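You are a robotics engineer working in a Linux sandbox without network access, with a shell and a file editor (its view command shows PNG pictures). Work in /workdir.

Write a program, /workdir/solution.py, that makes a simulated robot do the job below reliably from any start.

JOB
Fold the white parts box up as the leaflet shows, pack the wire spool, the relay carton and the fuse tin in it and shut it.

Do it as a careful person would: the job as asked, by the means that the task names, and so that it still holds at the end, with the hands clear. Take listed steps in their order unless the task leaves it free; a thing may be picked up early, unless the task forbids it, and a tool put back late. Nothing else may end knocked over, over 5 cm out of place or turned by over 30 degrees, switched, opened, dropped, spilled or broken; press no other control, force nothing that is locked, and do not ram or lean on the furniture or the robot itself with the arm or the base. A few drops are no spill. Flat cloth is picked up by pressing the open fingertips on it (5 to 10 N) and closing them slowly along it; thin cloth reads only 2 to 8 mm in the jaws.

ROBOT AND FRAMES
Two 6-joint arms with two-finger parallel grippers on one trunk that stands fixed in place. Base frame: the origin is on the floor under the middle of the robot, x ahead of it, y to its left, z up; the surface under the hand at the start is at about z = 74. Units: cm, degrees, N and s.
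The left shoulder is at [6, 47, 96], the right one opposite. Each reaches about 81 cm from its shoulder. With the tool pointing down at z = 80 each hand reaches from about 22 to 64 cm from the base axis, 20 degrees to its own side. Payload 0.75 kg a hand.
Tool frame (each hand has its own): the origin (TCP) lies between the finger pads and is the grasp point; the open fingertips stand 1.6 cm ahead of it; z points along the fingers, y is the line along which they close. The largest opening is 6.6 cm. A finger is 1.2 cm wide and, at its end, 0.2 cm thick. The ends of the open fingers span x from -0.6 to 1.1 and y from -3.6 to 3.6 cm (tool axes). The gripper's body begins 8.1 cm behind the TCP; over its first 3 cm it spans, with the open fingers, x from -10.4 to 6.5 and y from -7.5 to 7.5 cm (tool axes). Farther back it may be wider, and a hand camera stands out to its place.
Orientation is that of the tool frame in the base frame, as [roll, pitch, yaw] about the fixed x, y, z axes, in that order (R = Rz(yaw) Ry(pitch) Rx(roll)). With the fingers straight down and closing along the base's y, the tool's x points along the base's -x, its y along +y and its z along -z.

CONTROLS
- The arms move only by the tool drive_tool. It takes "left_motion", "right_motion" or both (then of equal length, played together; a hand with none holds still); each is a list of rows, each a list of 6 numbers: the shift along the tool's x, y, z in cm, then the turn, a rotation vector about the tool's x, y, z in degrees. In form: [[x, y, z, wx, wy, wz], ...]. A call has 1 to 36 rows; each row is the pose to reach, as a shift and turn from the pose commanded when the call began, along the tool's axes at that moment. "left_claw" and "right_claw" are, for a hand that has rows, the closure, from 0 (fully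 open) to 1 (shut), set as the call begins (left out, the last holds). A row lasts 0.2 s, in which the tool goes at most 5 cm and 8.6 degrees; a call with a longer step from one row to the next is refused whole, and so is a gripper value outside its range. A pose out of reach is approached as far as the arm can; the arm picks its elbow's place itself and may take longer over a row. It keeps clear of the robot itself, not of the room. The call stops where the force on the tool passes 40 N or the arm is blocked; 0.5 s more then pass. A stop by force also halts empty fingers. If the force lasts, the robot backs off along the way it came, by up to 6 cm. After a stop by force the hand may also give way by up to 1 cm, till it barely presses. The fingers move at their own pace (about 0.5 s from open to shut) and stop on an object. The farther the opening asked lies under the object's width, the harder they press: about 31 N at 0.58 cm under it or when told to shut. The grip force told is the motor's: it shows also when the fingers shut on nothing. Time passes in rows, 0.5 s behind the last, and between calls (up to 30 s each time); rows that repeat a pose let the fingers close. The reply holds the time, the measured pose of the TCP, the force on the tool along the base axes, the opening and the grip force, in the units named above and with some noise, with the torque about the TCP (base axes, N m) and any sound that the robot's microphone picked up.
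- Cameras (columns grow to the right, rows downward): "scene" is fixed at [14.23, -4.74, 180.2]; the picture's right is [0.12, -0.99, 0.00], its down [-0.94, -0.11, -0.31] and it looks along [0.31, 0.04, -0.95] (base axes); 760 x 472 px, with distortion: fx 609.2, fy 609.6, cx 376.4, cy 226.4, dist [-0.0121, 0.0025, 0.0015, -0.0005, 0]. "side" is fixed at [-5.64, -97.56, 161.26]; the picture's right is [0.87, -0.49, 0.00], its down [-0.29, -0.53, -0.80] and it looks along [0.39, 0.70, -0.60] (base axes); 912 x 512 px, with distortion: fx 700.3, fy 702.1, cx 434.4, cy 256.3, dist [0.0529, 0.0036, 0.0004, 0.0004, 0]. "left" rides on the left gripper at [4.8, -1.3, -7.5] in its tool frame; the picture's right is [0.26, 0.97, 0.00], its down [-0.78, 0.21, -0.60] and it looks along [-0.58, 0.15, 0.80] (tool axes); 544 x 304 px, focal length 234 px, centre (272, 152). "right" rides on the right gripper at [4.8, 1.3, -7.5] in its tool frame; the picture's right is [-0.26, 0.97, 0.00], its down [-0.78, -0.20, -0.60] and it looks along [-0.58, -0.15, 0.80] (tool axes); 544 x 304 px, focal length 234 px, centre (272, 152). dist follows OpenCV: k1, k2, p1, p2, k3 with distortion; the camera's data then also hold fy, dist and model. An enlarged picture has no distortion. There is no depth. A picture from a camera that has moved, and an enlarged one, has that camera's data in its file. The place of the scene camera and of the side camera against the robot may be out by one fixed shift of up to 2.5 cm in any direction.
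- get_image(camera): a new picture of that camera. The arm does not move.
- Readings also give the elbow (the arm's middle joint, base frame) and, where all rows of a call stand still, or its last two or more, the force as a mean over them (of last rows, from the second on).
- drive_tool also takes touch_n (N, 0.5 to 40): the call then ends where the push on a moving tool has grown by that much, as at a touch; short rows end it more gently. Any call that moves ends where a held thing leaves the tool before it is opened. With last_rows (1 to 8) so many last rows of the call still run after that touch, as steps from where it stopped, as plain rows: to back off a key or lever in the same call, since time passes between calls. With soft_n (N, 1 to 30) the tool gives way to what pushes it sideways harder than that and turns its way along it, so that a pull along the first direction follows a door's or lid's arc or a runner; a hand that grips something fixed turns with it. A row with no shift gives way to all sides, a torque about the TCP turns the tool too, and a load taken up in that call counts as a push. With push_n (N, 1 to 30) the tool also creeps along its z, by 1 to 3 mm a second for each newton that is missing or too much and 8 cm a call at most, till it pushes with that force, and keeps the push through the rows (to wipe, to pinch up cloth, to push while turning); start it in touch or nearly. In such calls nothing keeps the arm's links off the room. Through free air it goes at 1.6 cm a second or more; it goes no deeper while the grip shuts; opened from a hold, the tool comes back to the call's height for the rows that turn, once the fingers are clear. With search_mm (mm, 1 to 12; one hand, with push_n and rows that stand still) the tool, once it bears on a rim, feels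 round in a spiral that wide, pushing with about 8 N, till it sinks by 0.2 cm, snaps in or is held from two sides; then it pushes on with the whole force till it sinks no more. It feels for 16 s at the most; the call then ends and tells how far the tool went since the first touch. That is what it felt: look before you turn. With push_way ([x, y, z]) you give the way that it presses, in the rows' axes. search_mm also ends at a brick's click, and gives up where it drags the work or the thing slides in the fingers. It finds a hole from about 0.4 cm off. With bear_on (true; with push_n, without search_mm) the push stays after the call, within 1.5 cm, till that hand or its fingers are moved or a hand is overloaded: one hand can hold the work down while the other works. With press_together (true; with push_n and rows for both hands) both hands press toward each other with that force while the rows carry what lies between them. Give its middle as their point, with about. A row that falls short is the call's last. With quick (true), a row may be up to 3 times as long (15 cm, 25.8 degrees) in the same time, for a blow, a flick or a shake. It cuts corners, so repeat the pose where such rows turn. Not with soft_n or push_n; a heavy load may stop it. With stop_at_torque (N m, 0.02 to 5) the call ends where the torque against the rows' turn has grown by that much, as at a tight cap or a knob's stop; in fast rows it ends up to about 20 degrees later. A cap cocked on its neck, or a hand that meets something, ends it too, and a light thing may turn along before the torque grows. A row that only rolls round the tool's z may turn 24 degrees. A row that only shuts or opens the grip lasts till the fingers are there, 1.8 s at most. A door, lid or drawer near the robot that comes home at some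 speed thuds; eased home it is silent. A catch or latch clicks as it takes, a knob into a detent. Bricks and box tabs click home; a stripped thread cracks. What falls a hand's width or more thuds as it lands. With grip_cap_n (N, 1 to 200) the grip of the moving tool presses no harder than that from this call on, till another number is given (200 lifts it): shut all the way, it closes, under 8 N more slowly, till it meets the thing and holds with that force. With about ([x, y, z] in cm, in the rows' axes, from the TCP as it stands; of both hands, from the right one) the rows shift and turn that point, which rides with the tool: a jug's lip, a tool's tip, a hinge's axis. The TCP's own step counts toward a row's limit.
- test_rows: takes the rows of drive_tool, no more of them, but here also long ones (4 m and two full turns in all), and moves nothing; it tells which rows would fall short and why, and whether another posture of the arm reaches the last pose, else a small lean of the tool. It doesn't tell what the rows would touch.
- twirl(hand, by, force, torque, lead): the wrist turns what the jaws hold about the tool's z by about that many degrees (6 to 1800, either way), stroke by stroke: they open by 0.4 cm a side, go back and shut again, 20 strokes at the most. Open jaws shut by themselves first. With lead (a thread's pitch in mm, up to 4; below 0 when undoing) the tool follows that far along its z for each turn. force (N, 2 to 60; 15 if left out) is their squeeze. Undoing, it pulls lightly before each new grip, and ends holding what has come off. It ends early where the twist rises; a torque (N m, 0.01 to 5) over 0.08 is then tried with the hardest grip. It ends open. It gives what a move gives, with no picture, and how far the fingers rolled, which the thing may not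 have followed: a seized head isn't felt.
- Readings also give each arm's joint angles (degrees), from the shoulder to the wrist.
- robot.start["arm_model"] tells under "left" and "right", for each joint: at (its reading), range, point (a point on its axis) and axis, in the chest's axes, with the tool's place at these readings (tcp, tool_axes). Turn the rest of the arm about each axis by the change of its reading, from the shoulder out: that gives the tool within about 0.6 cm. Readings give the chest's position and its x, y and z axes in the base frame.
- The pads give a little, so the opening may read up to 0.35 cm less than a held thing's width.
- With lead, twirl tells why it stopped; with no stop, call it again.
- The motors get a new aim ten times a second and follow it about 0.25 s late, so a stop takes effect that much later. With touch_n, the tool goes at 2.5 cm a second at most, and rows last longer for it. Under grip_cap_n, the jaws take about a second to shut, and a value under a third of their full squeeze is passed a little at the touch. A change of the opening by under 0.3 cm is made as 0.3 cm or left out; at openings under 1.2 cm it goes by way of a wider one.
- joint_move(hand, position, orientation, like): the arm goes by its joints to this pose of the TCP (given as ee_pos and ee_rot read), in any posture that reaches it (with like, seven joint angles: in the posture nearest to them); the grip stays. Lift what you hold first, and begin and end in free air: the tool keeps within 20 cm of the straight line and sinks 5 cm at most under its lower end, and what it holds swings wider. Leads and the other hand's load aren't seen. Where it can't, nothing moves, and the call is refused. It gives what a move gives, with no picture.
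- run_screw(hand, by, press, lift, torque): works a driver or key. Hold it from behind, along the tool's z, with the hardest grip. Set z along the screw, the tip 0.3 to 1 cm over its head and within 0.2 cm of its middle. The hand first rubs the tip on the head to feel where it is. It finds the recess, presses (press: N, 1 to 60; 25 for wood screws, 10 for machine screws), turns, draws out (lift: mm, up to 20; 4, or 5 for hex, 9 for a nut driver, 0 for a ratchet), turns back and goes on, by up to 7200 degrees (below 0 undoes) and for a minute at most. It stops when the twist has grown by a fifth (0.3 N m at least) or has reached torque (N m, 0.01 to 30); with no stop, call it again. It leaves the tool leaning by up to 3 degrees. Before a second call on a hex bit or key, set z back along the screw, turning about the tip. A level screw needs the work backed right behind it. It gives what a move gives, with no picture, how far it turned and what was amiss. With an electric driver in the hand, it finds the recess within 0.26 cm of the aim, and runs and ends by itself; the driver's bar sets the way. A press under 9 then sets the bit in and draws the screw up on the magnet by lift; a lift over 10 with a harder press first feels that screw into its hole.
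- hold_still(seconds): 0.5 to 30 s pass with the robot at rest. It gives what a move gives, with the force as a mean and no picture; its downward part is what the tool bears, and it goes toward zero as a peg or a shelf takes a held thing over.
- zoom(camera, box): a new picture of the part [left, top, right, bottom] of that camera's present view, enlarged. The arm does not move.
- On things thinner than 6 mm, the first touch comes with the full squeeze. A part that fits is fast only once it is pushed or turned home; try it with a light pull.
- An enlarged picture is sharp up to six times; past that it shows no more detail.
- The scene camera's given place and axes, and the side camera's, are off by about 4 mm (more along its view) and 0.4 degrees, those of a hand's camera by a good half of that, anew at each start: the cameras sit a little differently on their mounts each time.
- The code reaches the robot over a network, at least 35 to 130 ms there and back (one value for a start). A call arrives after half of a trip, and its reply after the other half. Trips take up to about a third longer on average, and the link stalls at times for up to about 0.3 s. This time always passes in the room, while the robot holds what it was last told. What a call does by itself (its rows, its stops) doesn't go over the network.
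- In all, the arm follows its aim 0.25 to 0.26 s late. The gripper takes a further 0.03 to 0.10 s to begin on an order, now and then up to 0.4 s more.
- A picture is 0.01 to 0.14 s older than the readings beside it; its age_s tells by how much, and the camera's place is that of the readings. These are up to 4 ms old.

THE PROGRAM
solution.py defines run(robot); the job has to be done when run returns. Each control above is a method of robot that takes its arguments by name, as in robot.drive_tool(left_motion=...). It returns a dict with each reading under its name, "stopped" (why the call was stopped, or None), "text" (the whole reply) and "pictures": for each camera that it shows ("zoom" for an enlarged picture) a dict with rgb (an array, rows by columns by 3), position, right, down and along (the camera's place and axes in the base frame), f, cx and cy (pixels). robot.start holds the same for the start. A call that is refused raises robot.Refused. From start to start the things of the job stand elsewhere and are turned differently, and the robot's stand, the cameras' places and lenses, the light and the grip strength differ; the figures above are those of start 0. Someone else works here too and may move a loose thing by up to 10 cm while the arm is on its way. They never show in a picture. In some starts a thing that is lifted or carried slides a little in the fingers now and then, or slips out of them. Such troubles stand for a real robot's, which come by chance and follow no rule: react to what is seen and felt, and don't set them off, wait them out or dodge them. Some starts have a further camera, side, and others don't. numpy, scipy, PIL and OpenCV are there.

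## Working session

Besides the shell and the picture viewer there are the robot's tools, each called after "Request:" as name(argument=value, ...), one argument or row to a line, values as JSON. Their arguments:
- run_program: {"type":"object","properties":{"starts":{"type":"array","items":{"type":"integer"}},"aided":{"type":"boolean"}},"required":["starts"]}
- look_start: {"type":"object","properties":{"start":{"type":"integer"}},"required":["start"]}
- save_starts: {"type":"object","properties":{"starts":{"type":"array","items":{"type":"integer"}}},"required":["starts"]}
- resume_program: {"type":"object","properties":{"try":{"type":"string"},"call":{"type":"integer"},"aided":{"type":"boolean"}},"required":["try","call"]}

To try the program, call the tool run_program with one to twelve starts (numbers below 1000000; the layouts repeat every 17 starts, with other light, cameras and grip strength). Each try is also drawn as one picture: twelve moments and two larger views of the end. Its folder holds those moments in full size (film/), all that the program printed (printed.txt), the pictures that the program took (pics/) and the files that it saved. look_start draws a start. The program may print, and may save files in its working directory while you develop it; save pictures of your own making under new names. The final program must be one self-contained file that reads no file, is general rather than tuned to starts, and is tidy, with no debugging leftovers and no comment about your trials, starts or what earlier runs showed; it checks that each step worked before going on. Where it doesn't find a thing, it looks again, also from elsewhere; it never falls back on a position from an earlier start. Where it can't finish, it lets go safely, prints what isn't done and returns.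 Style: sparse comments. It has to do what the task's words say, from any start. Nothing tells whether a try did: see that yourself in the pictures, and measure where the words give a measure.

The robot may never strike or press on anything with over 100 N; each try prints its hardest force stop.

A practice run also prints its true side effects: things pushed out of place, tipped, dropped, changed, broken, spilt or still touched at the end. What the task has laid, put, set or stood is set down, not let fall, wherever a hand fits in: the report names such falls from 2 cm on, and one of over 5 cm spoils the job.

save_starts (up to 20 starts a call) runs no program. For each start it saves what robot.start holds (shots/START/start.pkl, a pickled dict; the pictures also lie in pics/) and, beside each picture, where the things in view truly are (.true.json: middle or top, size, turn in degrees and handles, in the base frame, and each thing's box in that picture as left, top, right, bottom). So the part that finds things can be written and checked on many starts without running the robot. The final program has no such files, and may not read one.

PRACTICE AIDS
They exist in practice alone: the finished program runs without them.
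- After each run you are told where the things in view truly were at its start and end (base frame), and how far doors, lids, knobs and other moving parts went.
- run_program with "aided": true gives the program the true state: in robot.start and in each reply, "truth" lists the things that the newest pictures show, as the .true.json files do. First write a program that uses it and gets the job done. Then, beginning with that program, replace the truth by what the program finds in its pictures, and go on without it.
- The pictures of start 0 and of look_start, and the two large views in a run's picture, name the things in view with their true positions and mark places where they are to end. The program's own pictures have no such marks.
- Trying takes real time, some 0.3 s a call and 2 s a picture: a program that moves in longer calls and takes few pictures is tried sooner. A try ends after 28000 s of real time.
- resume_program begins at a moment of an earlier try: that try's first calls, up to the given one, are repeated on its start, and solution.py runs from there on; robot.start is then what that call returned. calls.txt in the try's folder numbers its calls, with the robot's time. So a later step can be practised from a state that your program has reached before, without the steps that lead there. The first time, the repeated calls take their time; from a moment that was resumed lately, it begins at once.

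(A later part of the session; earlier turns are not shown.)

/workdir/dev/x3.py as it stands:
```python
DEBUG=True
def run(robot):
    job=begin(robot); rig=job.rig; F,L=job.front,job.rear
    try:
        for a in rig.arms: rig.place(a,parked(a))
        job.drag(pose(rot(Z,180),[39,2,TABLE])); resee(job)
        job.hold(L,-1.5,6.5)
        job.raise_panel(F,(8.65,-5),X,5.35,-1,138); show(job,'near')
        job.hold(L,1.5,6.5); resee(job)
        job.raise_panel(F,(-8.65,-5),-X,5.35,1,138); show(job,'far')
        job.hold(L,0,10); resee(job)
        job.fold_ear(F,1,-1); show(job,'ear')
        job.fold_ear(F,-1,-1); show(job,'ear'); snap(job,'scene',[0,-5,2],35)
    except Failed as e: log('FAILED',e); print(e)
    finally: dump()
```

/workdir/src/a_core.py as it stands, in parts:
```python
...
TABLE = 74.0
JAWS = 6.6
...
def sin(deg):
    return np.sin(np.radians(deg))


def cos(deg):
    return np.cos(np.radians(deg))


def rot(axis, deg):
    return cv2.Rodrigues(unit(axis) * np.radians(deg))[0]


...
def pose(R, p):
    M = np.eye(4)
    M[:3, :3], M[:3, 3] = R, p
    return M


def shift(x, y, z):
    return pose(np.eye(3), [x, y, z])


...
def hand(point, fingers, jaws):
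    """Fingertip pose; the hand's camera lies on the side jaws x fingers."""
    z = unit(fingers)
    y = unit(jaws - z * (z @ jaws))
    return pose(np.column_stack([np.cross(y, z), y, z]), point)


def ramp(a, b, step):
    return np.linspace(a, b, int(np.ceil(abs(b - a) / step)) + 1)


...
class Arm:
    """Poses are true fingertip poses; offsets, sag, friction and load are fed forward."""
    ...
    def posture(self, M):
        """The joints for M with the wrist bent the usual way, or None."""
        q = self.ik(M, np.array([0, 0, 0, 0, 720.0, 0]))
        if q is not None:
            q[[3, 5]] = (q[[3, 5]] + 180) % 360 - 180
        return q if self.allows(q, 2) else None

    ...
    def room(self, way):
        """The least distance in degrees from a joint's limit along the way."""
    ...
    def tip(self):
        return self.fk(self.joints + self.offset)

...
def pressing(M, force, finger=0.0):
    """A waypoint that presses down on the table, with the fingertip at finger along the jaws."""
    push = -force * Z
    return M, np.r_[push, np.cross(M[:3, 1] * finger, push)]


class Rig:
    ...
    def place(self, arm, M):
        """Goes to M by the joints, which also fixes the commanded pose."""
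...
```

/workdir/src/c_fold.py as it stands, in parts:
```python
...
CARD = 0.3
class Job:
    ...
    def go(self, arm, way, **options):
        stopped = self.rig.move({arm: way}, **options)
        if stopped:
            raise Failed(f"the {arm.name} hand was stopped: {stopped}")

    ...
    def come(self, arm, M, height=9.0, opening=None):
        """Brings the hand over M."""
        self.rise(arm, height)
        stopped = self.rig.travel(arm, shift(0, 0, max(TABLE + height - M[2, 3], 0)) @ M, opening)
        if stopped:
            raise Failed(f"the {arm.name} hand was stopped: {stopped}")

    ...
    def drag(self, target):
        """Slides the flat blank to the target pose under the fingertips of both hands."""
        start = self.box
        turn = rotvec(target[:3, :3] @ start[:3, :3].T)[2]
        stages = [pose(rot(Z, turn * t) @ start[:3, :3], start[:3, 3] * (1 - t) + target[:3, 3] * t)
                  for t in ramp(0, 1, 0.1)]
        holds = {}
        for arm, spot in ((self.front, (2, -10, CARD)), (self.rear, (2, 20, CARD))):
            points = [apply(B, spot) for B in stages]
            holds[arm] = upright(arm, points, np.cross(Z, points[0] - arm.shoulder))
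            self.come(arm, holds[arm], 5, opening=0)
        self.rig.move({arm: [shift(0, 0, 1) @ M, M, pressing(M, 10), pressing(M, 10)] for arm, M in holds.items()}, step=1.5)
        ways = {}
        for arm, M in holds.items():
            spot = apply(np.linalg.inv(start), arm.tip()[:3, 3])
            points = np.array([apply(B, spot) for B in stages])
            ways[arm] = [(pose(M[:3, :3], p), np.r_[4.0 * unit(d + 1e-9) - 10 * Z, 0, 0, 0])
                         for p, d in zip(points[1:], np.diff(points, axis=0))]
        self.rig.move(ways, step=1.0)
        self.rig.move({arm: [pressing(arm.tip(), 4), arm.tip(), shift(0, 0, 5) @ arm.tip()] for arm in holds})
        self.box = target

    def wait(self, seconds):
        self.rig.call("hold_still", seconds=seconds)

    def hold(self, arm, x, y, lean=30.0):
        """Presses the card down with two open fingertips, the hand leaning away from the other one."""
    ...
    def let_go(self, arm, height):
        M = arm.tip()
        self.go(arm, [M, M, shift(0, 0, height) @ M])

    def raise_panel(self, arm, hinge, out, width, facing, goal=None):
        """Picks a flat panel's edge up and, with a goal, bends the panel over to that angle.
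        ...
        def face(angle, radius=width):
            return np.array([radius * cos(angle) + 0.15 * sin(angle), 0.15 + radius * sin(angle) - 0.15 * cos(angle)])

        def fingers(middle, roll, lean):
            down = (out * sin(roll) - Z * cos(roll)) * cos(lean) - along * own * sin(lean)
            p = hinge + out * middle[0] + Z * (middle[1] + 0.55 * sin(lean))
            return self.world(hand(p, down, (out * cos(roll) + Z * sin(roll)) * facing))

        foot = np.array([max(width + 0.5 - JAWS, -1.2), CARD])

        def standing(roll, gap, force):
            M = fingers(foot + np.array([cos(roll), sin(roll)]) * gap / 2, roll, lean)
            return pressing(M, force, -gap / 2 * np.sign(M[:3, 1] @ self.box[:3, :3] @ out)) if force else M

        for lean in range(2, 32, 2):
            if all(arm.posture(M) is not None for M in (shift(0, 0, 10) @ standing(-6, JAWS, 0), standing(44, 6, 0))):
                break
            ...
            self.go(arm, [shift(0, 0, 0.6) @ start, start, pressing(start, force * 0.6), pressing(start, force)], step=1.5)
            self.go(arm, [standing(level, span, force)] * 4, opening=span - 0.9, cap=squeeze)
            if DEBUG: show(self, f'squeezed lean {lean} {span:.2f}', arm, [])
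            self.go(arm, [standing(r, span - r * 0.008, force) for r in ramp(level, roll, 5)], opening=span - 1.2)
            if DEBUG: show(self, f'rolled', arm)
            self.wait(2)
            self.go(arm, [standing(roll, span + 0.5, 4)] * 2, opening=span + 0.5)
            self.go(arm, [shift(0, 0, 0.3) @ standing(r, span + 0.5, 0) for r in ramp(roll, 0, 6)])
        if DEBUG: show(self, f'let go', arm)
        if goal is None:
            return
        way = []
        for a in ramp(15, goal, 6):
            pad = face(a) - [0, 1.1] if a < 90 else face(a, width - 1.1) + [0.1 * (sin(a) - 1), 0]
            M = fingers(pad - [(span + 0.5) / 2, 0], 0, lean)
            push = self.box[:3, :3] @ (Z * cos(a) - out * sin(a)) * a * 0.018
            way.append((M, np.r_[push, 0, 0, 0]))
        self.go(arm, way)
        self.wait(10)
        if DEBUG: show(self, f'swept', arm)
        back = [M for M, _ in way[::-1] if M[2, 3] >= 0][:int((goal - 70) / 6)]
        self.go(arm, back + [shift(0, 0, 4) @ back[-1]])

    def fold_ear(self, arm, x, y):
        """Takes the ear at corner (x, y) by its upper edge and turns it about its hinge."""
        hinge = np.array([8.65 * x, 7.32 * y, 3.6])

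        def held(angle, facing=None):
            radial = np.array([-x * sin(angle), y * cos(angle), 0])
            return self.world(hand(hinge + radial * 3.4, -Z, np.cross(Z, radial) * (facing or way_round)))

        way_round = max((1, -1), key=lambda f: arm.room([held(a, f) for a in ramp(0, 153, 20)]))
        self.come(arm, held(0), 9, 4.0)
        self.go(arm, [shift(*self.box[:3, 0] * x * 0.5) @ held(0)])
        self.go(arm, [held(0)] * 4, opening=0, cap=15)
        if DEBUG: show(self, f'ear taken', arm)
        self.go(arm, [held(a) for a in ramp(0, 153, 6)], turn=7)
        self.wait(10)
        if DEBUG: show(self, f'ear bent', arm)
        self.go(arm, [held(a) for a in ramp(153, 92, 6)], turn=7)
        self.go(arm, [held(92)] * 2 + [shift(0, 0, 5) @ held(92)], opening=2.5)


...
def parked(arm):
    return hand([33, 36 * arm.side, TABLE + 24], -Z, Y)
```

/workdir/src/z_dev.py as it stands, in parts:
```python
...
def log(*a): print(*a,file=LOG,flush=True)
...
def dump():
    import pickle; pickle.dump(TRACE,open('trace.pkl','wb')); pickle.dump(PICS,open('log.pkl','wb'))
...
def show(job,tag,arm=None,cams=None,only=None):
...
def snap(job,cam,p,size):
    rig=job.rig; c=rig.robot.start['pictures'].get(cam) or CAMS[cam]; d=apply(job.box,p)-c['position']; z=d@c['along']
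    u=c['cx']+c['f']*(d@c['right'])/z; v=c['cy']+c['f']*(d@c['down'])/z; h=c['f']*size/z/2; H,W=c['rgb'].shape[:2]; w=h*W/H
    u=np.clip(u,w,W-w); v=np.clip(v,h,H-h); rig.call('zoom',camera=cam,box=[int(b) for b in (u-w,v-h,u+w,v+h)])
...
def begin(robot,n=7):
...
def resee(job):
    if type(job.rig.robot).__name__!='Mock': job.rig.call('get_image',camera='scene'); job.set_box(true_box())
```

View /workdir/v/m.png

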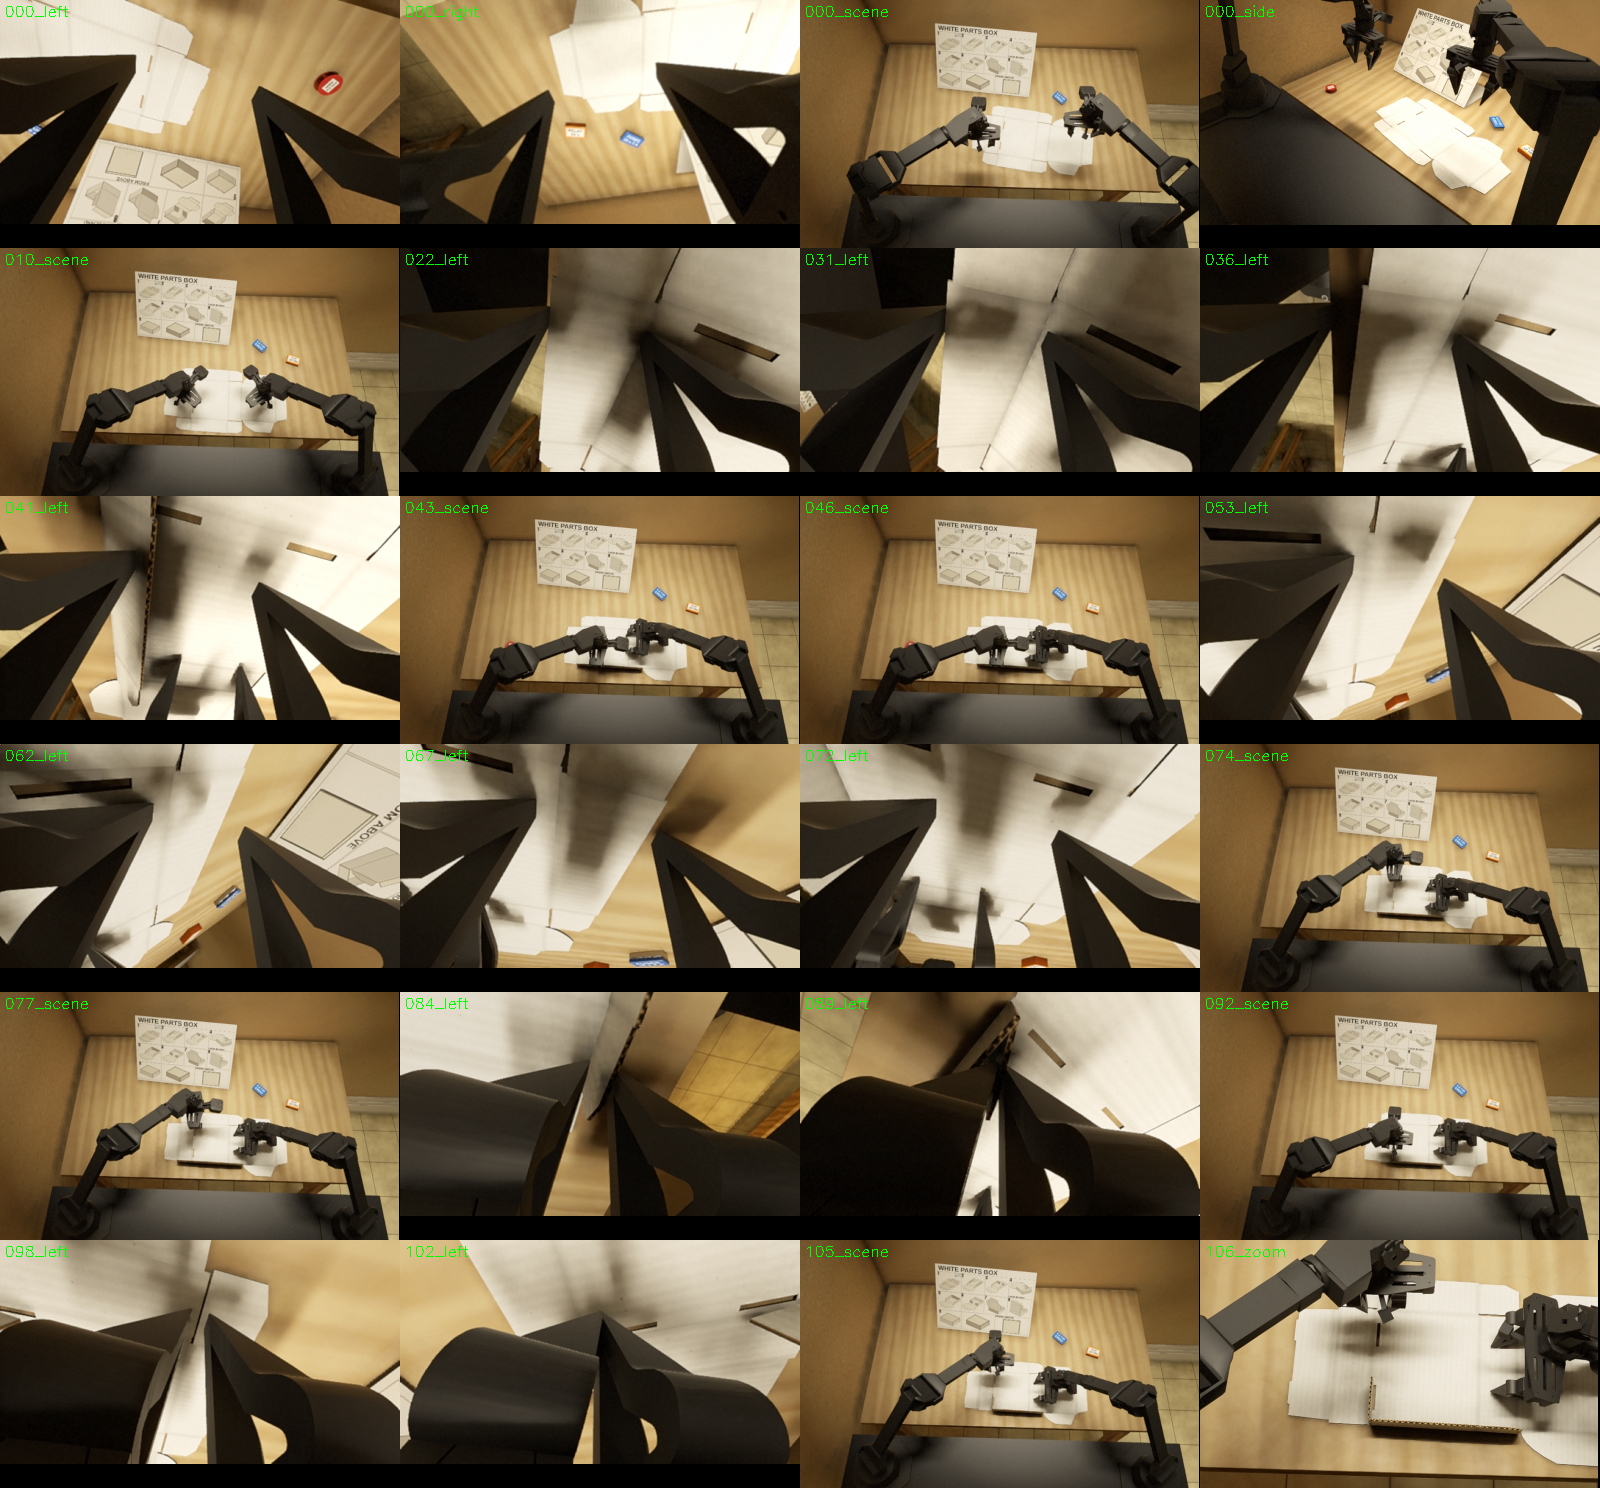

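```bash
cd /workdir && python3 dev/mont.py 22 2 800 0.6 22 53 31 62
```

```text
(no output)
```

View /workdir/v/m.png

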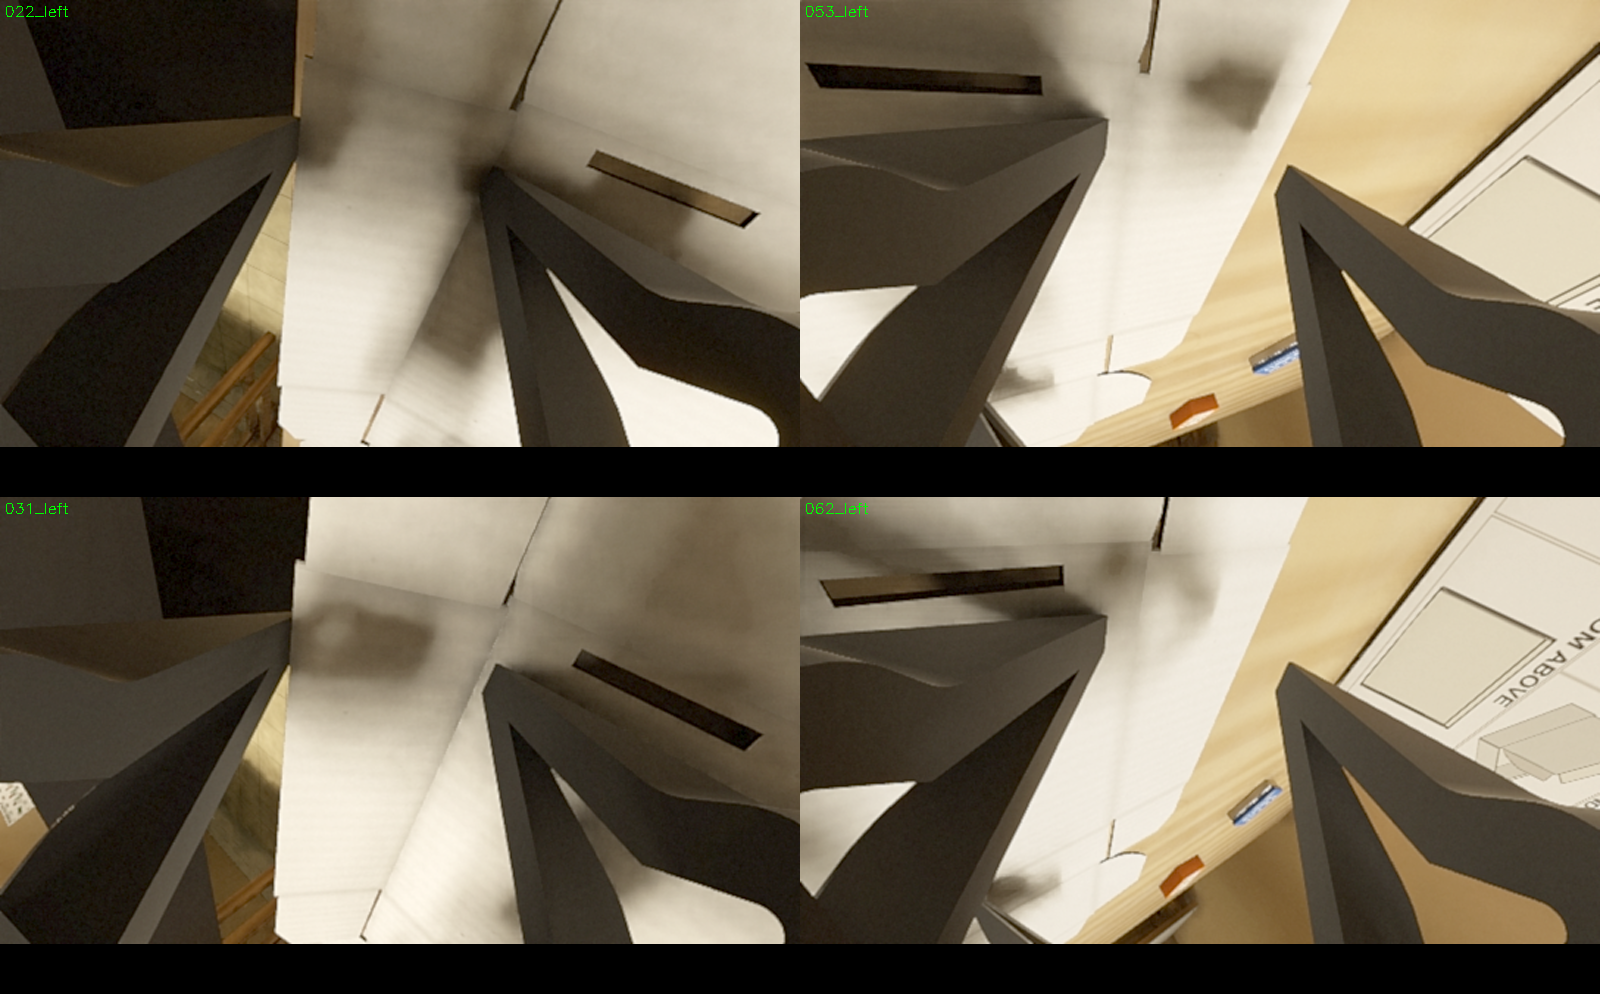

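```bash
cd /workdir && python3 - <<'E'
s=open('src/c_fold.py').read()
a=s.index("        foot = np.array([max(width")
b=s.index("        if DEBUG: show(self, f'let go', arm)")
new='''        span = min(width + 0.8, JAWS - 0.4)
        foot = np.array([width - span, CARD])

        def standing(roll, gap, force=0):
            M = fingers(foot + np.array([cos(roll), sin(roll)]) * gap / 2, roll, lean)
            return pressing(M, force, -gap / 2 * outer) if force else M

        def probing(beyond, height):
            return fingers(np.array([width + beyond, height]) - np.array([cos(-7), sin(-7)]) * span / 2, -7, lean)

        for lean in range(2, 32, 2):
            if all(arm.posture(M) is not None for M in (probing(1, 10), standing(44, 6))):
                break
        outward = self.box[:3, :3] @ out
        outer = np.sign(probing(0, 0)[:3, 1] @ outward)
        self.come(arm, probing(0.9, 0), 9, span)
        self.go(arm, [probing(0.9, 0.8), probing(0.9, 0), pressing(probing(0.9, 0), 4, span / 2 * outer)], step=1.5)
        if DEBUG: show(self, f'down lean {lean} {span:.2f}', arm, [])
        slide = [pressing(probing(b, 0), 4, span / 2 * outer) for b in (0.5, 0.1, -0.3, -0.3)]
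        self.go(arm, [(M, load - np.r_[3 * outward, 0, 0, 0]) for M, load in slide])
        if DEBUG: show(self, f'at the edge', arm)
        hinge += out * np.clip((arm.tip() - probing(0, 0))[:3, 3] @ outward, -0.5, 0.5)
        for level, roll, squeeze, force in ((-2.8, 24, 12, 18), (0, 40, 7, 15)):
            gap = span + 0.4 * (level == 0)
            self.go(arm, [standing(level, gap, force * share) for share in (0.2, 0.6, 1)], step=1.5)
            self.go(arm, [standing(level, span, force)] * 4, opening=span - 0.9, cap=squeeze)
            if DEBUG: show(self, f'squeezed', arm, [])
            self.go(arm, [standing(r, span - r * 0.008, force) for r in ramp(level, roll, 5)], opening=span - 1.2)
            if DEBUG: show(self, f'rolled', arm)
            self.wait(2)
            self.go(arm, [standing(roll, span + 0.4, 4)] * 2, opening=span + 0.4)
            self.go(arm, [shift(0, 0, 0.3) @ standing(r, span + 0.4) for r in ramp(roll, 0, 6)])
'''
s=s[:a]+new+s[b:]
s=s.replace("pad - [(span + 0.5) / 2, 0]","pad - [(span + 0.4) / 2, 0]")
s=s.replace("self.go(arm, [held(0)] * 4, opening=0, cap=15)","self.go(arm, [held(0)] * 7, opening=0, cap=15)")
open('src/c_fold.py','w').write(s)
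E
dev/mk x3.py 7
```

```text
calls 88 time 143 {'hands': {24: -0.3}}
```

Request:
run_program(
  starts=[7],
  aided=true,
)

```text
start 7: the program ran to its end; ended at 89 s after 41 calls; force stops 0; side effects: parcel is still touched; picture: runs/023_start7/film.png
truly, at the start (base frame, cm): white parts box middle [46.0, -1.4, 74.1], turned 172.0 degrees; wire spool middle [38.2, 43.4, 74.9], turned 162.0 degrees; white parts box inside top [45.9, -1.6, 74.3], turned 172.0 degrees; relay carton middle [58.8, -34.5, 74.9], turned 71.0 degrees; fuse tin middle [65.6, -20.0, 74.8], turned 46.0 degrees; white parts box right front ear middle [36.2, 10.3, 74.1], turned to -0.0 degrees (shut 90.0, open 0.0); white parts box right lid wing middle [32.9, -20.2, 74.1], turned to 0.0 degrees (shut 90.0, open 0.0); white parts box lid middle [43.1, -21.4, 74.1], turned to 0.0 degrees (shut 90.0, open 0.0); white parts box right side middle [34.8, 0.2, 74.1], turned to -0.0 degrees (shut 90.0, open 0.0); white parts box lid flap middle [41.8, -30.6, 74.1], turned to 0.0 degrees (shut 90.0, open 0.0); white parts box wall top middle [47.9, 11.7, 74.1], turned to -0.0 degrees (shut 90.0, open 0.0); white parts box front wall middle [47.4, 8.8, 74.1], turned to -0.0 degrees (shut 90.0, open 0.0); white parts box right back ear middle [33.3, -10.0, 74.1], turned to 0.0 degrees (shut 90.0, open 0.0); white parts box inner wall middle [48.3, 14.7, 74.1], turned to -0.0 degrees (shut 90.0, open 0.0); white parts box back wall middle [44.5, -11.7, 74.1], turned to -0.0 degrees (shut 90.0, open 0.0); white parts box left lid wing middle [53.2, -23.1, 74.1], turned to 0.0 degrees (shut 90.0, open 0.0)
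truly, at the end (base frame, cm): white parts box middle [39.6, 1.8, 74.1], turned 178.0 degrees; wire spool middle [38.2, 43.4, 74.9], turned 162.0 degrees; white parts box inside top [39.6, 1.6, 74.3], turned 178.0 degrees; relay carton middle [58.8, -34.5, 74.9], turned 71.0 degrees; fuse tin middle [65.6, -20.0, 74.8], turned 46.0 degrees; white parts box back wall middle [39.2, -8.6, 74.1], turned to 0.1 degrees (shut 90.0, open 0.0); white parts box right back ear middle [30.1, -8.2, 76.7], turned to -0.9 degrees (shut 90.0, open 0.0); white parts box right side middle [30.5, 2.1, 76.8], turned to 79.6 degrees (shut 90.0, open 0.0); white parts box left front ear middle [51.3, 11.6, 74.2], turned to 0.1 degrees (shut 90.0, open 0.0); white parts box left side middle [50.9, 1.4, 74.2], turned to 0.1 degrees (shut 90.0, open 0.0); white parts box left back ear middle [50.5, -8.9, 74.2], turned to 0.1 degrees (shut 90.0, open 0.0); white parts box lid middle [38.9, -18.4, 74.2], turned to -0.1 degrees (shut 90.0, open 0.0); white parts box right lid wing middle [28.7, -18.3, 74.2], turned to 0.1 degrees (shut 90.0, open 0.0); white parts box front wall middle [40.0, 12.1, 74.2], turned to 0.0 degrees (shut 90.0, open 0.0); white parts box left lid wing middle [49.1, -19.0, 74.2], turned to 0.2 degrees (shut 90.0, open 0.0); white parts box wall top middle [40.1, 15.1, 74.2], turned to 0.2 degrees (shut 90.0, open 0.0)
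truly, parts that move: white parts box right front ear turns from 90 (shut) to 0 (open) degrees: -0 at the start, -0.9 to -0 on the way, -0.9 at the end; white parts box right lid wing turns from 90 (shut) to 0 (open) degrees: 0 at the start, 0 to 0.2 on the way, 0.1 at the end; white parts box lid turns from 90 (shut) to 0 (open) degrees: 0 at the start, -0.1 to 0 on the way, -0.1 at the end; white parts box right side turns from 90 (shut) to 0 (open) degrees: -0 at the start, -0 to 134.7 on the way, 79.6 at the end; white parts box lid flap turns from 90 (shut) to 0 (open) degrees: 0 at the start, 0 to 0.2 on the way, 0.2 at the end; white parts box wall top turns from 90 (shut) to 0 (open) degrees: -0 at the start, -0 to 0.2 on the way, 0.2 at the end; white parts box front wall turns from 90 (shut) to 0 (open) degrees: -0 at the start, -0 to -0 on the way, 0 at the end; white parts box right back ear turns from 90 (shut) to 0 (open) degrees: 0 at the start, -0.9 to 0.1 on the way, -0.9 at the end
the left hand cannot reach [51.6  6.4 75.3]
```

```bash
cd /workdir && head -12 runs/023_start7/out.txt; python3 - <<'E'
s=open('src/c_fold.py').read()
s=s.replace("if all(arm.posture(M) is not None for M in (probing(1, 10), standing(44, 6))):","if arm.room([probing(1, 10), probing(1, -0.5), standing(44, 6)]) > 3:")
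open('src/c_fold.py','w').write(s)
E
dev/mk x3.py 7
```

```text
14 down lean 2 6.15: 39.7,1.8,178.0  | [12.1 -5.1  0.4] err [ 0.22 -0.05  0.05] r [-0. -0. -0.] F [-0.  0.  7.] op 6.16
16 at the edge: 39.7,1.8,178.0  | [10.9 -5.   0.5] err [0.23 0.05 0.07] r [-0.  0. -1.] F [ 5. -4.  6.] op 6.24
18 squeezed: 39.6,1.8,178.0  | [10.9 -5.1  0.2] err [ 0.05 -0.1   0.01] r [ 0. -0.  1.] F [-1.  3. 19.] op 5.97
20 rolled: 39.6,1.8,178.0 Rs=28 | [10.6 -5.1  1.4] err [ 0.11 -0.11 -0.08] r [-1.  1. -1.] F [ 5. -4. 22.] op 5.69
25 squeezed: 39.6,1.8,178.0 Rs=10 | [10.9 -5.   0.3] err [ 0.01 -0.02 -0.01] r [-0. -0.  0.] F [-0. -1. 14.] op 5.89
27 rolled: 39.6,1.8,178.0 Rs=52 | [10.3 -5.   2. ] err [ 0.28 -0.04 -0.2 ] r [-1.  1. -1.] F [ 7. -5. 20.] op 5.23
31 let go: 39.6,1.8,178.0 Rs=25 | [11.3 -4.8  0.7] err [0.21 0.19 0.05] r [ 0. -0. -0.] F [-2.  4. -2.] op 6.51
34 swept: 39.6,1.8,178.0 Rbe=-1 Rfe=-1 Rs=135 | [ 2.3 -4.6  3.3] err [0.11 0.4  0.19] r [ 0.  1. -0.] F [ 5. -0.  3.] op 6.55
36 near: 39.6,1.8,178.0 Rbe=-1 Rfe=-1 Rs=80
FAILED the left hand cannot reach [51.6  6.4 75.3]
MOCK fast/singular 51 left [ 48.  41.  94. -55.  17.   4.]
MOCK fast/singular 51 left [ 50.  41.  96. -80.  18.  29.]
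MOCK fast/singular 55 left [ 47.  41.  91. -49.  17.  -2.]
MOCK fast/singular 55 left [ 46.  42.  87. -24.  20. -26.]
calls 88 time 143 {'hands': {24: -0.3}}
```

Request:
run_program(
  starts=[7],
  aided=true,
)

```text
start 7: the program ran to its end; ended at 112 s after 54 calls; force stops 0; side effects: parcel is still touched; picture: runs/024_start7/film.png
truly, at the start (base frame, cm): white parts box middle [46.0, -1.4, 74.1], turned 172.0 degrees; wire spool middle [38.2, 43.4, 74.9], turned 162.0 degrees; white parts box inside top [45.9, -1.6, 74.3], turned 172.0 degrees; relay carton middle [58.8, -34.5, 74.9], turned 71.0 degrees; fuse tin middle [65.6, -20.0, 74.8], turned 46.0 degrees; white parts box right front ear middle [36.2, 10.3, 74.1], turned to -0.0 degrees (shut 90.0, open 0.0); white parts box right lid wing middle [32.9, -20.2, 74.1], turned to 0.0 degrees (shut 90.0, open 0.0); white parts box lid middle [43.1, -21.4, 74.1], turned to 0.0 degrees (shut 90.0, open 0.0); white parts box right side middle [34.8, 0.2, 74.1], turned to -0.0 degrees (shut 90.0, open 0.0); white parts box lid flap middle [41.8, -30.6, 74.1], turned to 0.0 degrees (shut 90.0, open 0.0); white parts box wall top middle [47.9, 11.7, 74.1], turned to -0.0 degrees (shut 90.0, open 0.0); white parts box front wall middle [47.4, 8.8, 74.1], turned to -0.0 degrees (shut 90.0, open 0.0); white parts box right back ear middle [33.3, -10.0, 74.1], turned to 0.0 degrees (shut 90.0, open 0.0); white parts box inner wall middle [48.3, 14.7, 74.1], turned to -0.0 degrees (shut 90.0, open 0.0); white parts box back wall middle [44.5, -11.7, 74.1], turned to -0.0 degrees (shut 90.0, open 0.0); white parts box left lid wing middle [53.2, -23.1, 74.1], turned to 0.0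 degrees (shut 90.0, open 0.0)
truly, at the end (base frame, cm): white parts box middle [39.5, 1.6, 74.1], turned 178.0 degrees; wire spool middle [38.2, 43.4, 74.9], turned 162.0 degrees; white parts box inside top [39.5, 1.5, 74.3], turned 178.0 degrees; relay carton middle [58.8, -34.5, 74.9], turned 71.0 degrees; fuse tin middle [65.6, -20.0, 74.8], turned 46.0 degrees; white parts box back wall middle [39.2, -8.7, 74.1], turned to 0.1 degrees (shut 90.0, open 0.0); white parts box left front ear middle [51.2, 11.5, 74.2], turned to 0.2 degrees (shut 90.0, open 0.0); white parts box left side middle [50.9, 1.3, 74.2], turned to 0.1 degrees (shut 90.0, open 0.0); white parts box right back ear middle [30.1, -8.3, 76.7], turned to -0.4 degrees (shut 90.0, open 0.0); white parts box front wall middle [39.9, 12.0, 74.2], turned to 0.0 degrees (shut 90.0, open 0.0); white parts box right side middle [30.4, 1.9, 76.8], turned to 79.4 degrees (shut 90.0, open 0.0); white parts box wall top middle [40.0, 14.9, 74.2], turned to 0.2 degrees (shut 90.0, open 0.0); white parts box left back ear middle [50.5, -9.0, 74.2], turned to 0.1 degrees (shut 90.0, open 0.0); white parts box lid middle [38.9, -18.5, 74.2], turned to -0.1 degrees (shut 90.0, open 0.0); white parts box inner wall middle [40.1, 17.9, 74.2], turned to -0.0 degrees (shut 90.0, open 0.0); white parts box right lid wing middle [28.7, -18.5, 74.2], turned to 0.2 degrees (shut 90.0, open 0.0)
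truly, parts that move: white parts box right front ear turns from 90 (shut) to 0 (open) degrees: -0 at the start, -0.4 to 0.1 on the way, -0.4 at the end; white parts box right lid wing turns from 90 (shut) to 0 (open) degrees: 0 at the start, 0 to 0.2 on the way, 0.2 at the end; white parts box lid turns from 90 (shut) to 0 (open) degrees: 0 at the start, -0.1 to 0 on the way, -0.1 at the end; white parts box right side turns from 90 (shut) to 0 (open) degrees: -0 at the start, -0 to 134.4 on the way, 79.4 at the end; white parts box lid flap turns from 90 (shut) to 0 (open) degrees: 0 at the start, 0 to 0.1 on the way, 0.1 at the end; white parts box wall top turns from 90 (shut) to 0 (open) degrees: -0 at the start, -0 to 0.3 on the way, 0.2 at the end; white parts box front wall turns from 90 (shut) to 0 (open) degrees: -0 at the start, -0 to -0 on the way, 0 at the end; white parts box right back ear turns from 90 (shut) to 0 (open) degrees: 0 at the start, -0.4 to 0.1 on the way, -0.4 at the end
the left hand was stopped: out of reach
```

```bash
cd /workdir && tail -9 runs/024_start7/out.txt | cut -c1-400; cat > dev/reach.py <<'E'
import runpy,pickle,numpy as np
S=runpy.run_path('/workdir/src/a_core.py'); globals().update({k:v for k,v in S.items() if not k.startswith('__')})
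np.set_printoptions(precision=0,suppress=True,linewidth=200)
st=pickle.load(open('/workdir/shots/7/start.pkl','rb')); a=Arm('left',st)
for x,y in ((39,2),(39,5),(37,5),(37,8)):
  for py in (3,5,6.5):
    print('box',x,y,'pinch y',py)
    for lean in (0,6,12,18,24):
        o=[]
        for roll,px,pz in ((-7,11.9,0.0),(0,11,0.3),(24,10.6,1.5),(42,10.2,2.2)):
            d=(X*sin(roll)-Z*cos(roll))*cos(lean)-Y*sin(lean)
            q=a.posture(hand([x+px,y+py,74+pz],d,-(X*cos(roll)+Z*sin(roll))))
            if q is None: q=a.posture(hand([x+px,y+py,74+pz],d,(X*cos(roll)+Z*sin(roll))))
            o.append('      None        ' if q is None else str(q[1:5]))
        print('  ',lean,*o)
E
python3 dev/reach.py | head -40
```

```text
34 swept: 39.7,1.7,178.0 Rs=134 | [ 2.3 -4.6  3.3] err [0.11 0.38 0.14] r [ 0.  0. -0.] F [ 5. -1.  2.] op 6.59
36 near: 39.7,1.7,178.0 Rs=80
42 down lean 24 6.15: 39.6,1.7,178.0 Rs=79 | [-12.   -5.3   0.6] err [-0.11 -0.31 -0.03] r [-0. -0.  0.] F [ 6. -5.  9.] op 6.12
44 at the edge: 39.6,1.7,178.0 Rs=79 | [-10.9  -5.4   0.6] err [-0.27 -0.37  0.03] r [-0. -0.  0.] F [-10.   4.  -0.] op 6.24
46 squeezed: 39.5,1.6,178.0 Rs=79 | [-10.9  -5.3   0.3] err [-0.   -0.35 -0.03] r [-2.  1. -2.] F [-1. -0. 23.] op 6.08
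48 rolled: 39.5,1.6,178.0 Rs=79 | [-10.1  -5.4   1.4] err [ 0.46 -0.44 -0.32] r [-1. -1. -1.] F [-3.  1. 13.] op 4.88
53 squeezed: 39.5,1.6,178.0 Rs=79 | [-10.2  -4.8   0.5] err [ 0.69  0.21 -0.06] r [-2.  1. -2.] F [ 2.  1. 12.] op 5.34
  !! 54 ["left hand out of reach, approached as far as the arm can: row 9 (row 9: the arm can't take that pose from this posture; short by 0.7 cm and 4.0 degrees)"]
FAILED the left hand was stopped: out of reach
box 39 2 pinch y 3
   0       None               None         [ 54.  63. -24.  50.] [ 51.  76. 123. -41.]
   6       None               None         [ 51.  70. -21.  41.] [ 48.  82. 118. -33.]
   12       None         [62. 46. 10. 64.] [ 48.  75. -16.  32.] [ 46.  88. 109. -24.]
   18       None         [59. 54. 17. 57.] [47. 80. -8. 24.] [ 45.  92.  94. -17.]
   24 [64. 46. 26. 64.] [57. 60. 25. 51.] [46. 84.  9. 17.] [ 44.  95.  63. -12.]
box 39 2 pinch y 5
   0       None               None         [ 51.  69. -25.  46.] [ 48.  82. 120. -39.]
   6       None         [62. 45.  5. 69.] [ 48.  75. -22.  38.] [ 46.  87. 114. -31.]
   12       None         [59. 53. 11. 61.] [ 46.  80. -16.  29.] [ 44.  92. 103. -23.]
   18 [64. 45. 20. 68.] [56. 60. 18. 54.] [45. 85. -7. 21.] [ 43.  96.  85. -16.]
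   24 [61. 52. 27. 61.] [54. 65. 26. 49.] [44. 88. 13. 15.] [ 42.  99.  50. -12.]
box 39 2 pinch y 6.5
   0       None         [64. 42.  0. 75.] [ 49.  73. -26.  44.] [ 46.  86. 118. -37.]
   6       None         [59. 51.  5. 66.] [ 46.  79. -22.  35.] [ 44.  91. 110. -29.]
   12 [65. 42. 14. 73.] [56. 58. 11. 59.] [ 44.  84. -16.  27.] [ 42.  95.  99. -21.]
   18 [61. 50. 21. 66.] [54. 64. 18. 53.] [43. 88. -5. 20.] [ 41.  99.  77. -15.]
   24 [59. 56. 28. 60.] [53. 69. 27. 48.] [42. 91. 18. 14.] [ 41. 102.  41. -13.]
box 39 5 pinch y 3
   0       None         [65. 39.  0. 76.] [ 50.  72. -25.  45.] [ 47.  85. 119. -38.]
   6       None         [60. 49.  5. 67.] [ 47.  78. -22.  36.] [ 45.  90. 112. -30.]
   12 [66. 40. 14. 73.] [57. 56. 11. 60.] [ 45.  83. -16.  28.] [ 43.  94. 100. -22.]
   18 [62. 49. 21. 66.] [55. 63. 18. 53.] [44. 87. -6. 20.] [ 42.  98.  80. -15.]
   24 [60. 55. 28. 61.] [53. 68. 27. 48.] [43. 90. 16. 14.] [ 41. 101.  44. -12.]
box 39 5 pinch y 5
   0       None         [61. 48.  0. 71.] [ 47.  77. -26.  42.] [ 45.  89. 115. -36.]
   6 [66. 39.  9. 78.] [57. 56.  5. 64.] [ 45.  82. -23.  33.] [ 43.  94. 107. -28.]
   12 [62. 48. 15. 70.] [54. 62. 11. 57.] [ 43.  87. -16.  25.] [ 41.  99.  93. -20.]
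   18 [59. 55. 21. 64.] [52. 67. 19. 51.] [42. 91. -3. 18.] [ 40. 102.  69. -15.]
   24 [57. 60. 28. 59.] [51. 72. 28. 47.] [41. 94. 23. 13.] [ 40. 105.  32. -13.]
box 39 5 pinch y 6.5
   0       None         [58. 53.  0. 69.] [ 45.  81. -27.  40.] [ 43.  93. 112. -34.]
   6 [63. 45.  9. 75.] [55. 60.  5. 62.] [ 43.  86. -23.  31.] [ 41.  98. 103. -26.]
   12 [59. 52. 15. 68.] [52. 66. 12. 55.] [ 41.  90. -16.  23.] [ 40. 102.  88. -20.]
   18 [57. 58. 21. 62.] [51. 71. 20. 50.] [40. 94. -1. 16.] [ 39. 105.  61. -15.]
   24 [55. 64. 29. 58.] [50. 75. 29. 46.] [40. 96. 29. 12.] [ 39. 107.  25. -14.]
box 37 5 pinch y 3
   0       None         [60. 49.  0. 71.] [ 47.  77. -27.  43.] [ 45.  88. 117. -38.]
   6 [65. 41.  9. 76.] [56. 57.  5. 63.] [ 45.  82. -24.  35.] [ 43.  93. 109. -30.]
   12 [61. 50. 15. 68.] [53. 64. 11. 56.] [ 43.  87. -19.  26.] [ 41.  98.  97. -23.]
```

```bash
cd /workdir && cat > dev/x3.py <<'E'
DEBUG=True
def run(robot):
    job=begin(robot); rig=job.rig; F,L=job.front,job.rear
    try:
        for a in rig.arms: rig.place(a,parked(a))
        job.drag(pose(rot(Z,180),[34,5,TABLE])); resee(job)
        job.hold(L,1.5,6.5)
        job.raise_panel(F,(-8.65,-5),-X,5.35,1,138); show(job,'far')
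        job.let_go(L,3)
        job.drag(pose(rot(Z,180),[39,2,TABLE])); resee(job)
        job.hold(L,-1.5,6.5)
        job.raise_panel(F,(8.65,-5),X,5.35,-1,138); show(job,'near')
        job.hold(L,0,10); resee(job)
        job.fold_ear(F,1,-1); show(job,'ear')
        job.fold_ear(F,-1,-1); show(job,'ear'); snap(job,'scene',[0,-5,2],35)
    except Failed as e: log('FAILED',e); print(e)
    finally: dump()
E
sed -i 's/for lean in range(2, 32, 2)/for lean in range(0, 32, 2)/' src/c_fold.py; dev/mk x3.py 7; grep down /tmp/mock/out.txt
```

```text
calls 95 time 168 {'hands': {24: -0.1, 59: -0.7}}
13 down lean 0 6.15: 46.0,-1.4,172.0  | [-11.3  -5.6  -0.9] err [ 0.56 -0.64 -1.26] r [-1. -1.  0.] F [0. 0. 0.] op 6.1499999999999995
48 down lean 0 6.15: 46.0,-1.4,172.0  | [12.2 -5.7 -0.7] err [ 0.36 -0.67 -1.03] r [-1. -1.  0.] F [0. 0. 0.] op 6.1499999999999995
```

```bash
cd /workdir && sed -i 's/self.come(arm, holds\[arm\], 5, opening=0)/self.come(arm, holds[arm], 8, opening=0)/' src/c_fold.py; dev/mk x3.py 7
```

```text
calls 95 time 168 {'hands': {24: -0.1, 59: -0.7}}
```

Request:
run_program(
  starts=[7],
  aided=true,
)

```text
start 7: the program ran to its end; ended at 238 s after 98 calls; force stops 0; side effects: parcel back is still touched; picture: runs/025_start7/film.png
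truly, at the start (base frame, cm): white parts box middle [46.0, -1.4, 74.1], turned 172.0 degrees; wire spool middle [38.2, 43.4, 74.9], turned 162.0 degrees; white parts box inside top [45.9, -1.6, 74.3], turned 172.0 degrees; relay carton middle [58.8, -34.5, 74.9], turned 71.0 degrees; fuse tin middle [65.6, -20.0, 74.8], turned 46.0 degrees; white parts box right front ear middle [36.2, 10.3, 74.1], turned to -0.0 degrees (shut 90.0, open 0.0); white parts box right lid wing middle [32.9, -20.2, 74.1], turned to 0.0 degrees (shut 90.0, open 0.0); white parts box lid middle [43.1, -21.4, 74.1], turned to 0.0 degrees (shut 90.0, open 0.0); white parts box right side middle [34.8, 0.2, 74.1], turned to -0.0 degrees (shut 90.0, open 0.0); white parts box lid flap middle [41.8, -30.6, 74.1], turned to 0.0 degrees (shut 90.0, open 0.0); white parts box wall top middle [47.9, 11.7, 74.1], turned to -0.0 degrees (shut 90.0, open 0.0); white parts box front wall middle [47.4, 8.8, 74.1], turned to -0.0 degrees (shut 90.0, open 0.0); white parts box right back ear middle [33.3, -10.0, 74.1], turned to 0.0 degrees (shut 90.0, open 0.0); white parts box inner wall middle [48.3, 14.7, 74.1], turned to -0.0 degrees (shut 90.0, open 0.0); white parts box back wall middle [44.5, -11.7, 74.1], turned to -0.0 degrees (shut 90.0, open 0.0); white parts box left lid wing middle [53.2, -23.1, 74.1], turned to 0.0 degrees (shut 90.0, open 0.0)
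truly, at the end (base frame, cm): white parts box middle [38.7, 2.1, 74.1], turned -180.0 degrees; wire spool middle [38.2, 43.4, 74.9], turned 162.0 degrees; white parts box inside top [38.7, 1.9, 74.3], turned -180.0 degrees; relay carton middle [58.8, -34.5, 74.9], turned 71.0 degrees; fuse tin middle [65.6, -20.0, 74.8], turned 46.0 degrees; white parts box back wall middle [38.8, -8.2, 74.1], turned to 0.0 degrees (shut 90.0, open 0.0); white parts box lid middle [38.9, -18.0, 74.2], turned to 0.1 degrees (shut 90.0, open 0.0); white parts box left back ear middle [50.1, -8.1, 74.2], turned to 0.1 degrees (shut 90.0, open 0.0); white parts box right back ear middle [27.5, -8.3, 74.2], turned to 0.1 degrees (shut 90.0, open 0.0); white parts box front wall middle [38.6, 12.4, 74.2], turned to -0.0 degrees (shut 90.0, open 0.0); white parts box left front ear middle [49.9, 12.4, 74.2], turned to 0.0 degrees (shut 90.0, open 0.0); white parts box wall top middle [38.6, 15.4, 74.2], turned to 0.3 degrees (shut 90.0, open 0.0); white parts box left side middle [50.0, 2.2, 74.2], turned to 0.3 degrees (shut 90.0, open 0.0); white parts box left lid wing middle [49.1, -18.3, 74.2], turned to 0.2 degrees (shut 90.0, open 0.0); white parts box right lid wing middle [28.7, -18.5, 74.2], turned to 0.2 degrees (shut 90.0, open 0.0); white parts box inner wall middle [38.6, 18.3, 74.2], turned to 0.0 degrees (shut 90.0, open 0.0)
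truly, parts that move: white parts box right front ear turns from 90 (shut) to 0 (open) degrees: -0 at the start, -0 to 0.1 on the way, 0.1 at the end; white parts box right lid wing turns from 90 (shut) to 0 (open) degrees: 0 at the start, 0 to 0.2 on the way, 0.2 at the end; white parts box lid turns from 90 (shut) to 0 (open) degrees: 0 at the start, -0.1 to 0.1 on the way, 0.1 at the end; white parts box right side turns from 90 (shut) to 0 (open) degrees: -0 at the start, -0 to 0.3 on the way, 0.1 at the end; white parts box lid flap turns from 90 (shut) to 0 (open) degrees: 0 at the start, 0 to 0.2 on the way, 0.2 at the end; white parts box wall top turns from 90 (shut) to 0 (open) degrees: -0 at the start, -0 to 0.4 on the way, 0.3 at the end; white parts box front wall turns from 90 (shut) to 0 (open) degrees: -0 at the start, -0 to 0.1 on the way, -0 at the end; white parts box right back ear turns from 90 (shut) to 0 (open) degrees: 0 at the start, 0 to 0.1 on the way, 0.1 at the end
```

```bash
cd /workdir && cat runs/025_start7/out.txt | cut -c1-200; ls runs/025_start7/pics | grep png | tr '\n' ' '; python3 dev/mont.py 25 3 540 0.6 left
```

```text
14 down lean 0 6.15: 35.0,4.6,178.0  | [-11.6  -5.    0.3] err [ 0.2  -0.04 -0.11] r [ 0. -0. -0.] F [ 1. -1.  5.] op 6.2
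16 at the edge: 34.8,4.6,179.0  | [-10.7  -5.2   0.3] err [-0.04 -0.18 -0.09] r [ 0. -1.  1.] F [-9.  5. -0.] op 6.28
18 squeezed: 34.8,4.6,179.0  | [-10.7  -5.2   0. ] err [-0.06 -0.22 -0.11] r [-0.  0. -0.] F [-1.  2. 22.] op 6.12
20 rolled: 34.8,4.6,179.0  | [-10.   -5.2   1.2] err [ 0.3  -0.25 -0.36] r [ 0. -1.  1.] F [-2.  3. 11.] op 4.84
25 squeezed: 34.8,4.6,179.0  | [-10.2  -5.    0.2] err [ 0.48 -0.01 -0.11] r [-1. -0. -1.] F [ 4. -0.  8.] op 5.26
27 rolled: 34.8,4.6,179.0  | [-9.4 -5.   1.8] err [ 0.45 -0.04 -0.37] r [ 1. -2.  1.] F [-4.  4.  7.] op 4.76
31 let go: 34.8,4.6,179.0  | [-10.8  -4.9   0.7] err [0.02 0.09 0.1 ] r [-0.  0. -0.] F [ 4. -4.  0.] op 6.55
34 swept: 34.8,4.6,179.0  | [-1.4 -4.9  2.9] err [ 0.63  0.09 -0.16] r [-0. -1.  0.] F [-2.  1. -1.] op 6.55
36 far: 34.8,4.6,179.0 
50 down lean 0 6.15: 38.9,2.1,-180.0  | [12.2 -5.2  0.1] err [ 0.36 -0.17 -0.31] r [-0. -0. -0.] F [1. 2. 1.] op 6.2
52 at the edge: 38.9,2.1,-180.0  | [11.2 -5.2  0. ] err [ 0.53 -0.21 -0.35] r [-1.  0. -1.] F [ 8. -6.  4.] op 6.28
54 squeezed: 38.8,2.2,-180.0  | [11.2 -5.2  0.1] err [ 0.07 -0.16 -0.01] r [ 0. -0.  0.] F [-1.  1. 20.] op 6.12
56 rolled: 38.8,2.2,-180.0  | [10.5 -5.2  1.2] err [-0.32 -0.19 -0.27] r [-0.  1. -1.] F [ 2. -2. 18.] op 4.95
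61 squeezed: 38.8,2.1,-180.0  | [11.  -5.2  0.3] err [-0.13 -0.19 -0.02] r [-0. -0.  0.] F [ 1. -4. 19.] op 5.85
63 rolled: 38.8,2.1,-180.0  | [10.  -5.2  1.9] err [-0.32 -0.22 -0.31] r [-0.  2. -1.] F [ 3. -2. 17.] op 4.91
67 let go: 38.8,2.1,-180.0  | [11.3 -5.1  0.6] err [-0.03 -0.07  0.02] r [ 0. -0. -0.] F [-1.  3. -2.] op 6.51
70 swept: 38.8,2.1,-180.0  | [ 2.  -5.3  3. ] err [-0.47 -0.26 -0.06] r [-0.  0. -0.] F [ 3. -1.  1.] op 6.51
72 near: 38.8,2.1,-180.0 
80 ear taken: 38.8,2.1,-180.0  | [  8.7 -10.8   3.7] err [ 0.1  -0.05  0.13] r [-0. -0. -0.] F [ 2. -2.  0.] op 0.35
83 ear bent: 38.7,2.1,-180.0  | [ 7.  -4.3  3.7] err [-0.1   0.    0.05] r [ 0. -0.  0.] F [ 1. -1.  0.] op 0.0
86 ear: 38.7,2.1,-180.0 
91 ear taken: 38.7,2.1,-180.0  | [ -8.7 -10.8   3.6] err [-0.03 -0.06 -0.03] r [0. 0. 0.] F [-3.  2. -1.] op 0.0
94 ear bent: 38.7,2.1,-180.0  | [-7.3 -4.4  3.6] err [-0.22 -0.06 -0.01] r [-0.  0. -0.] F [ 3. -3.  0.] op 0.0
97 ear: 38.7,2.1,-180.0 
000_left.png 000_right.png 000_scene.png 000_side.png 010_scene.png 020_left.png 026_left.png 035_left.png 040_left.png 045_left.png 047_scene.png 058_scene.png 068_left.png 074_left.png 083_left.png 087_left.png 092_left.png 094_scene.png 097_scene.png 103_left.png 107_left.png 110_scene.png 115_left.png 119_left.png 123_scene.png 124_zoom.png 
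```

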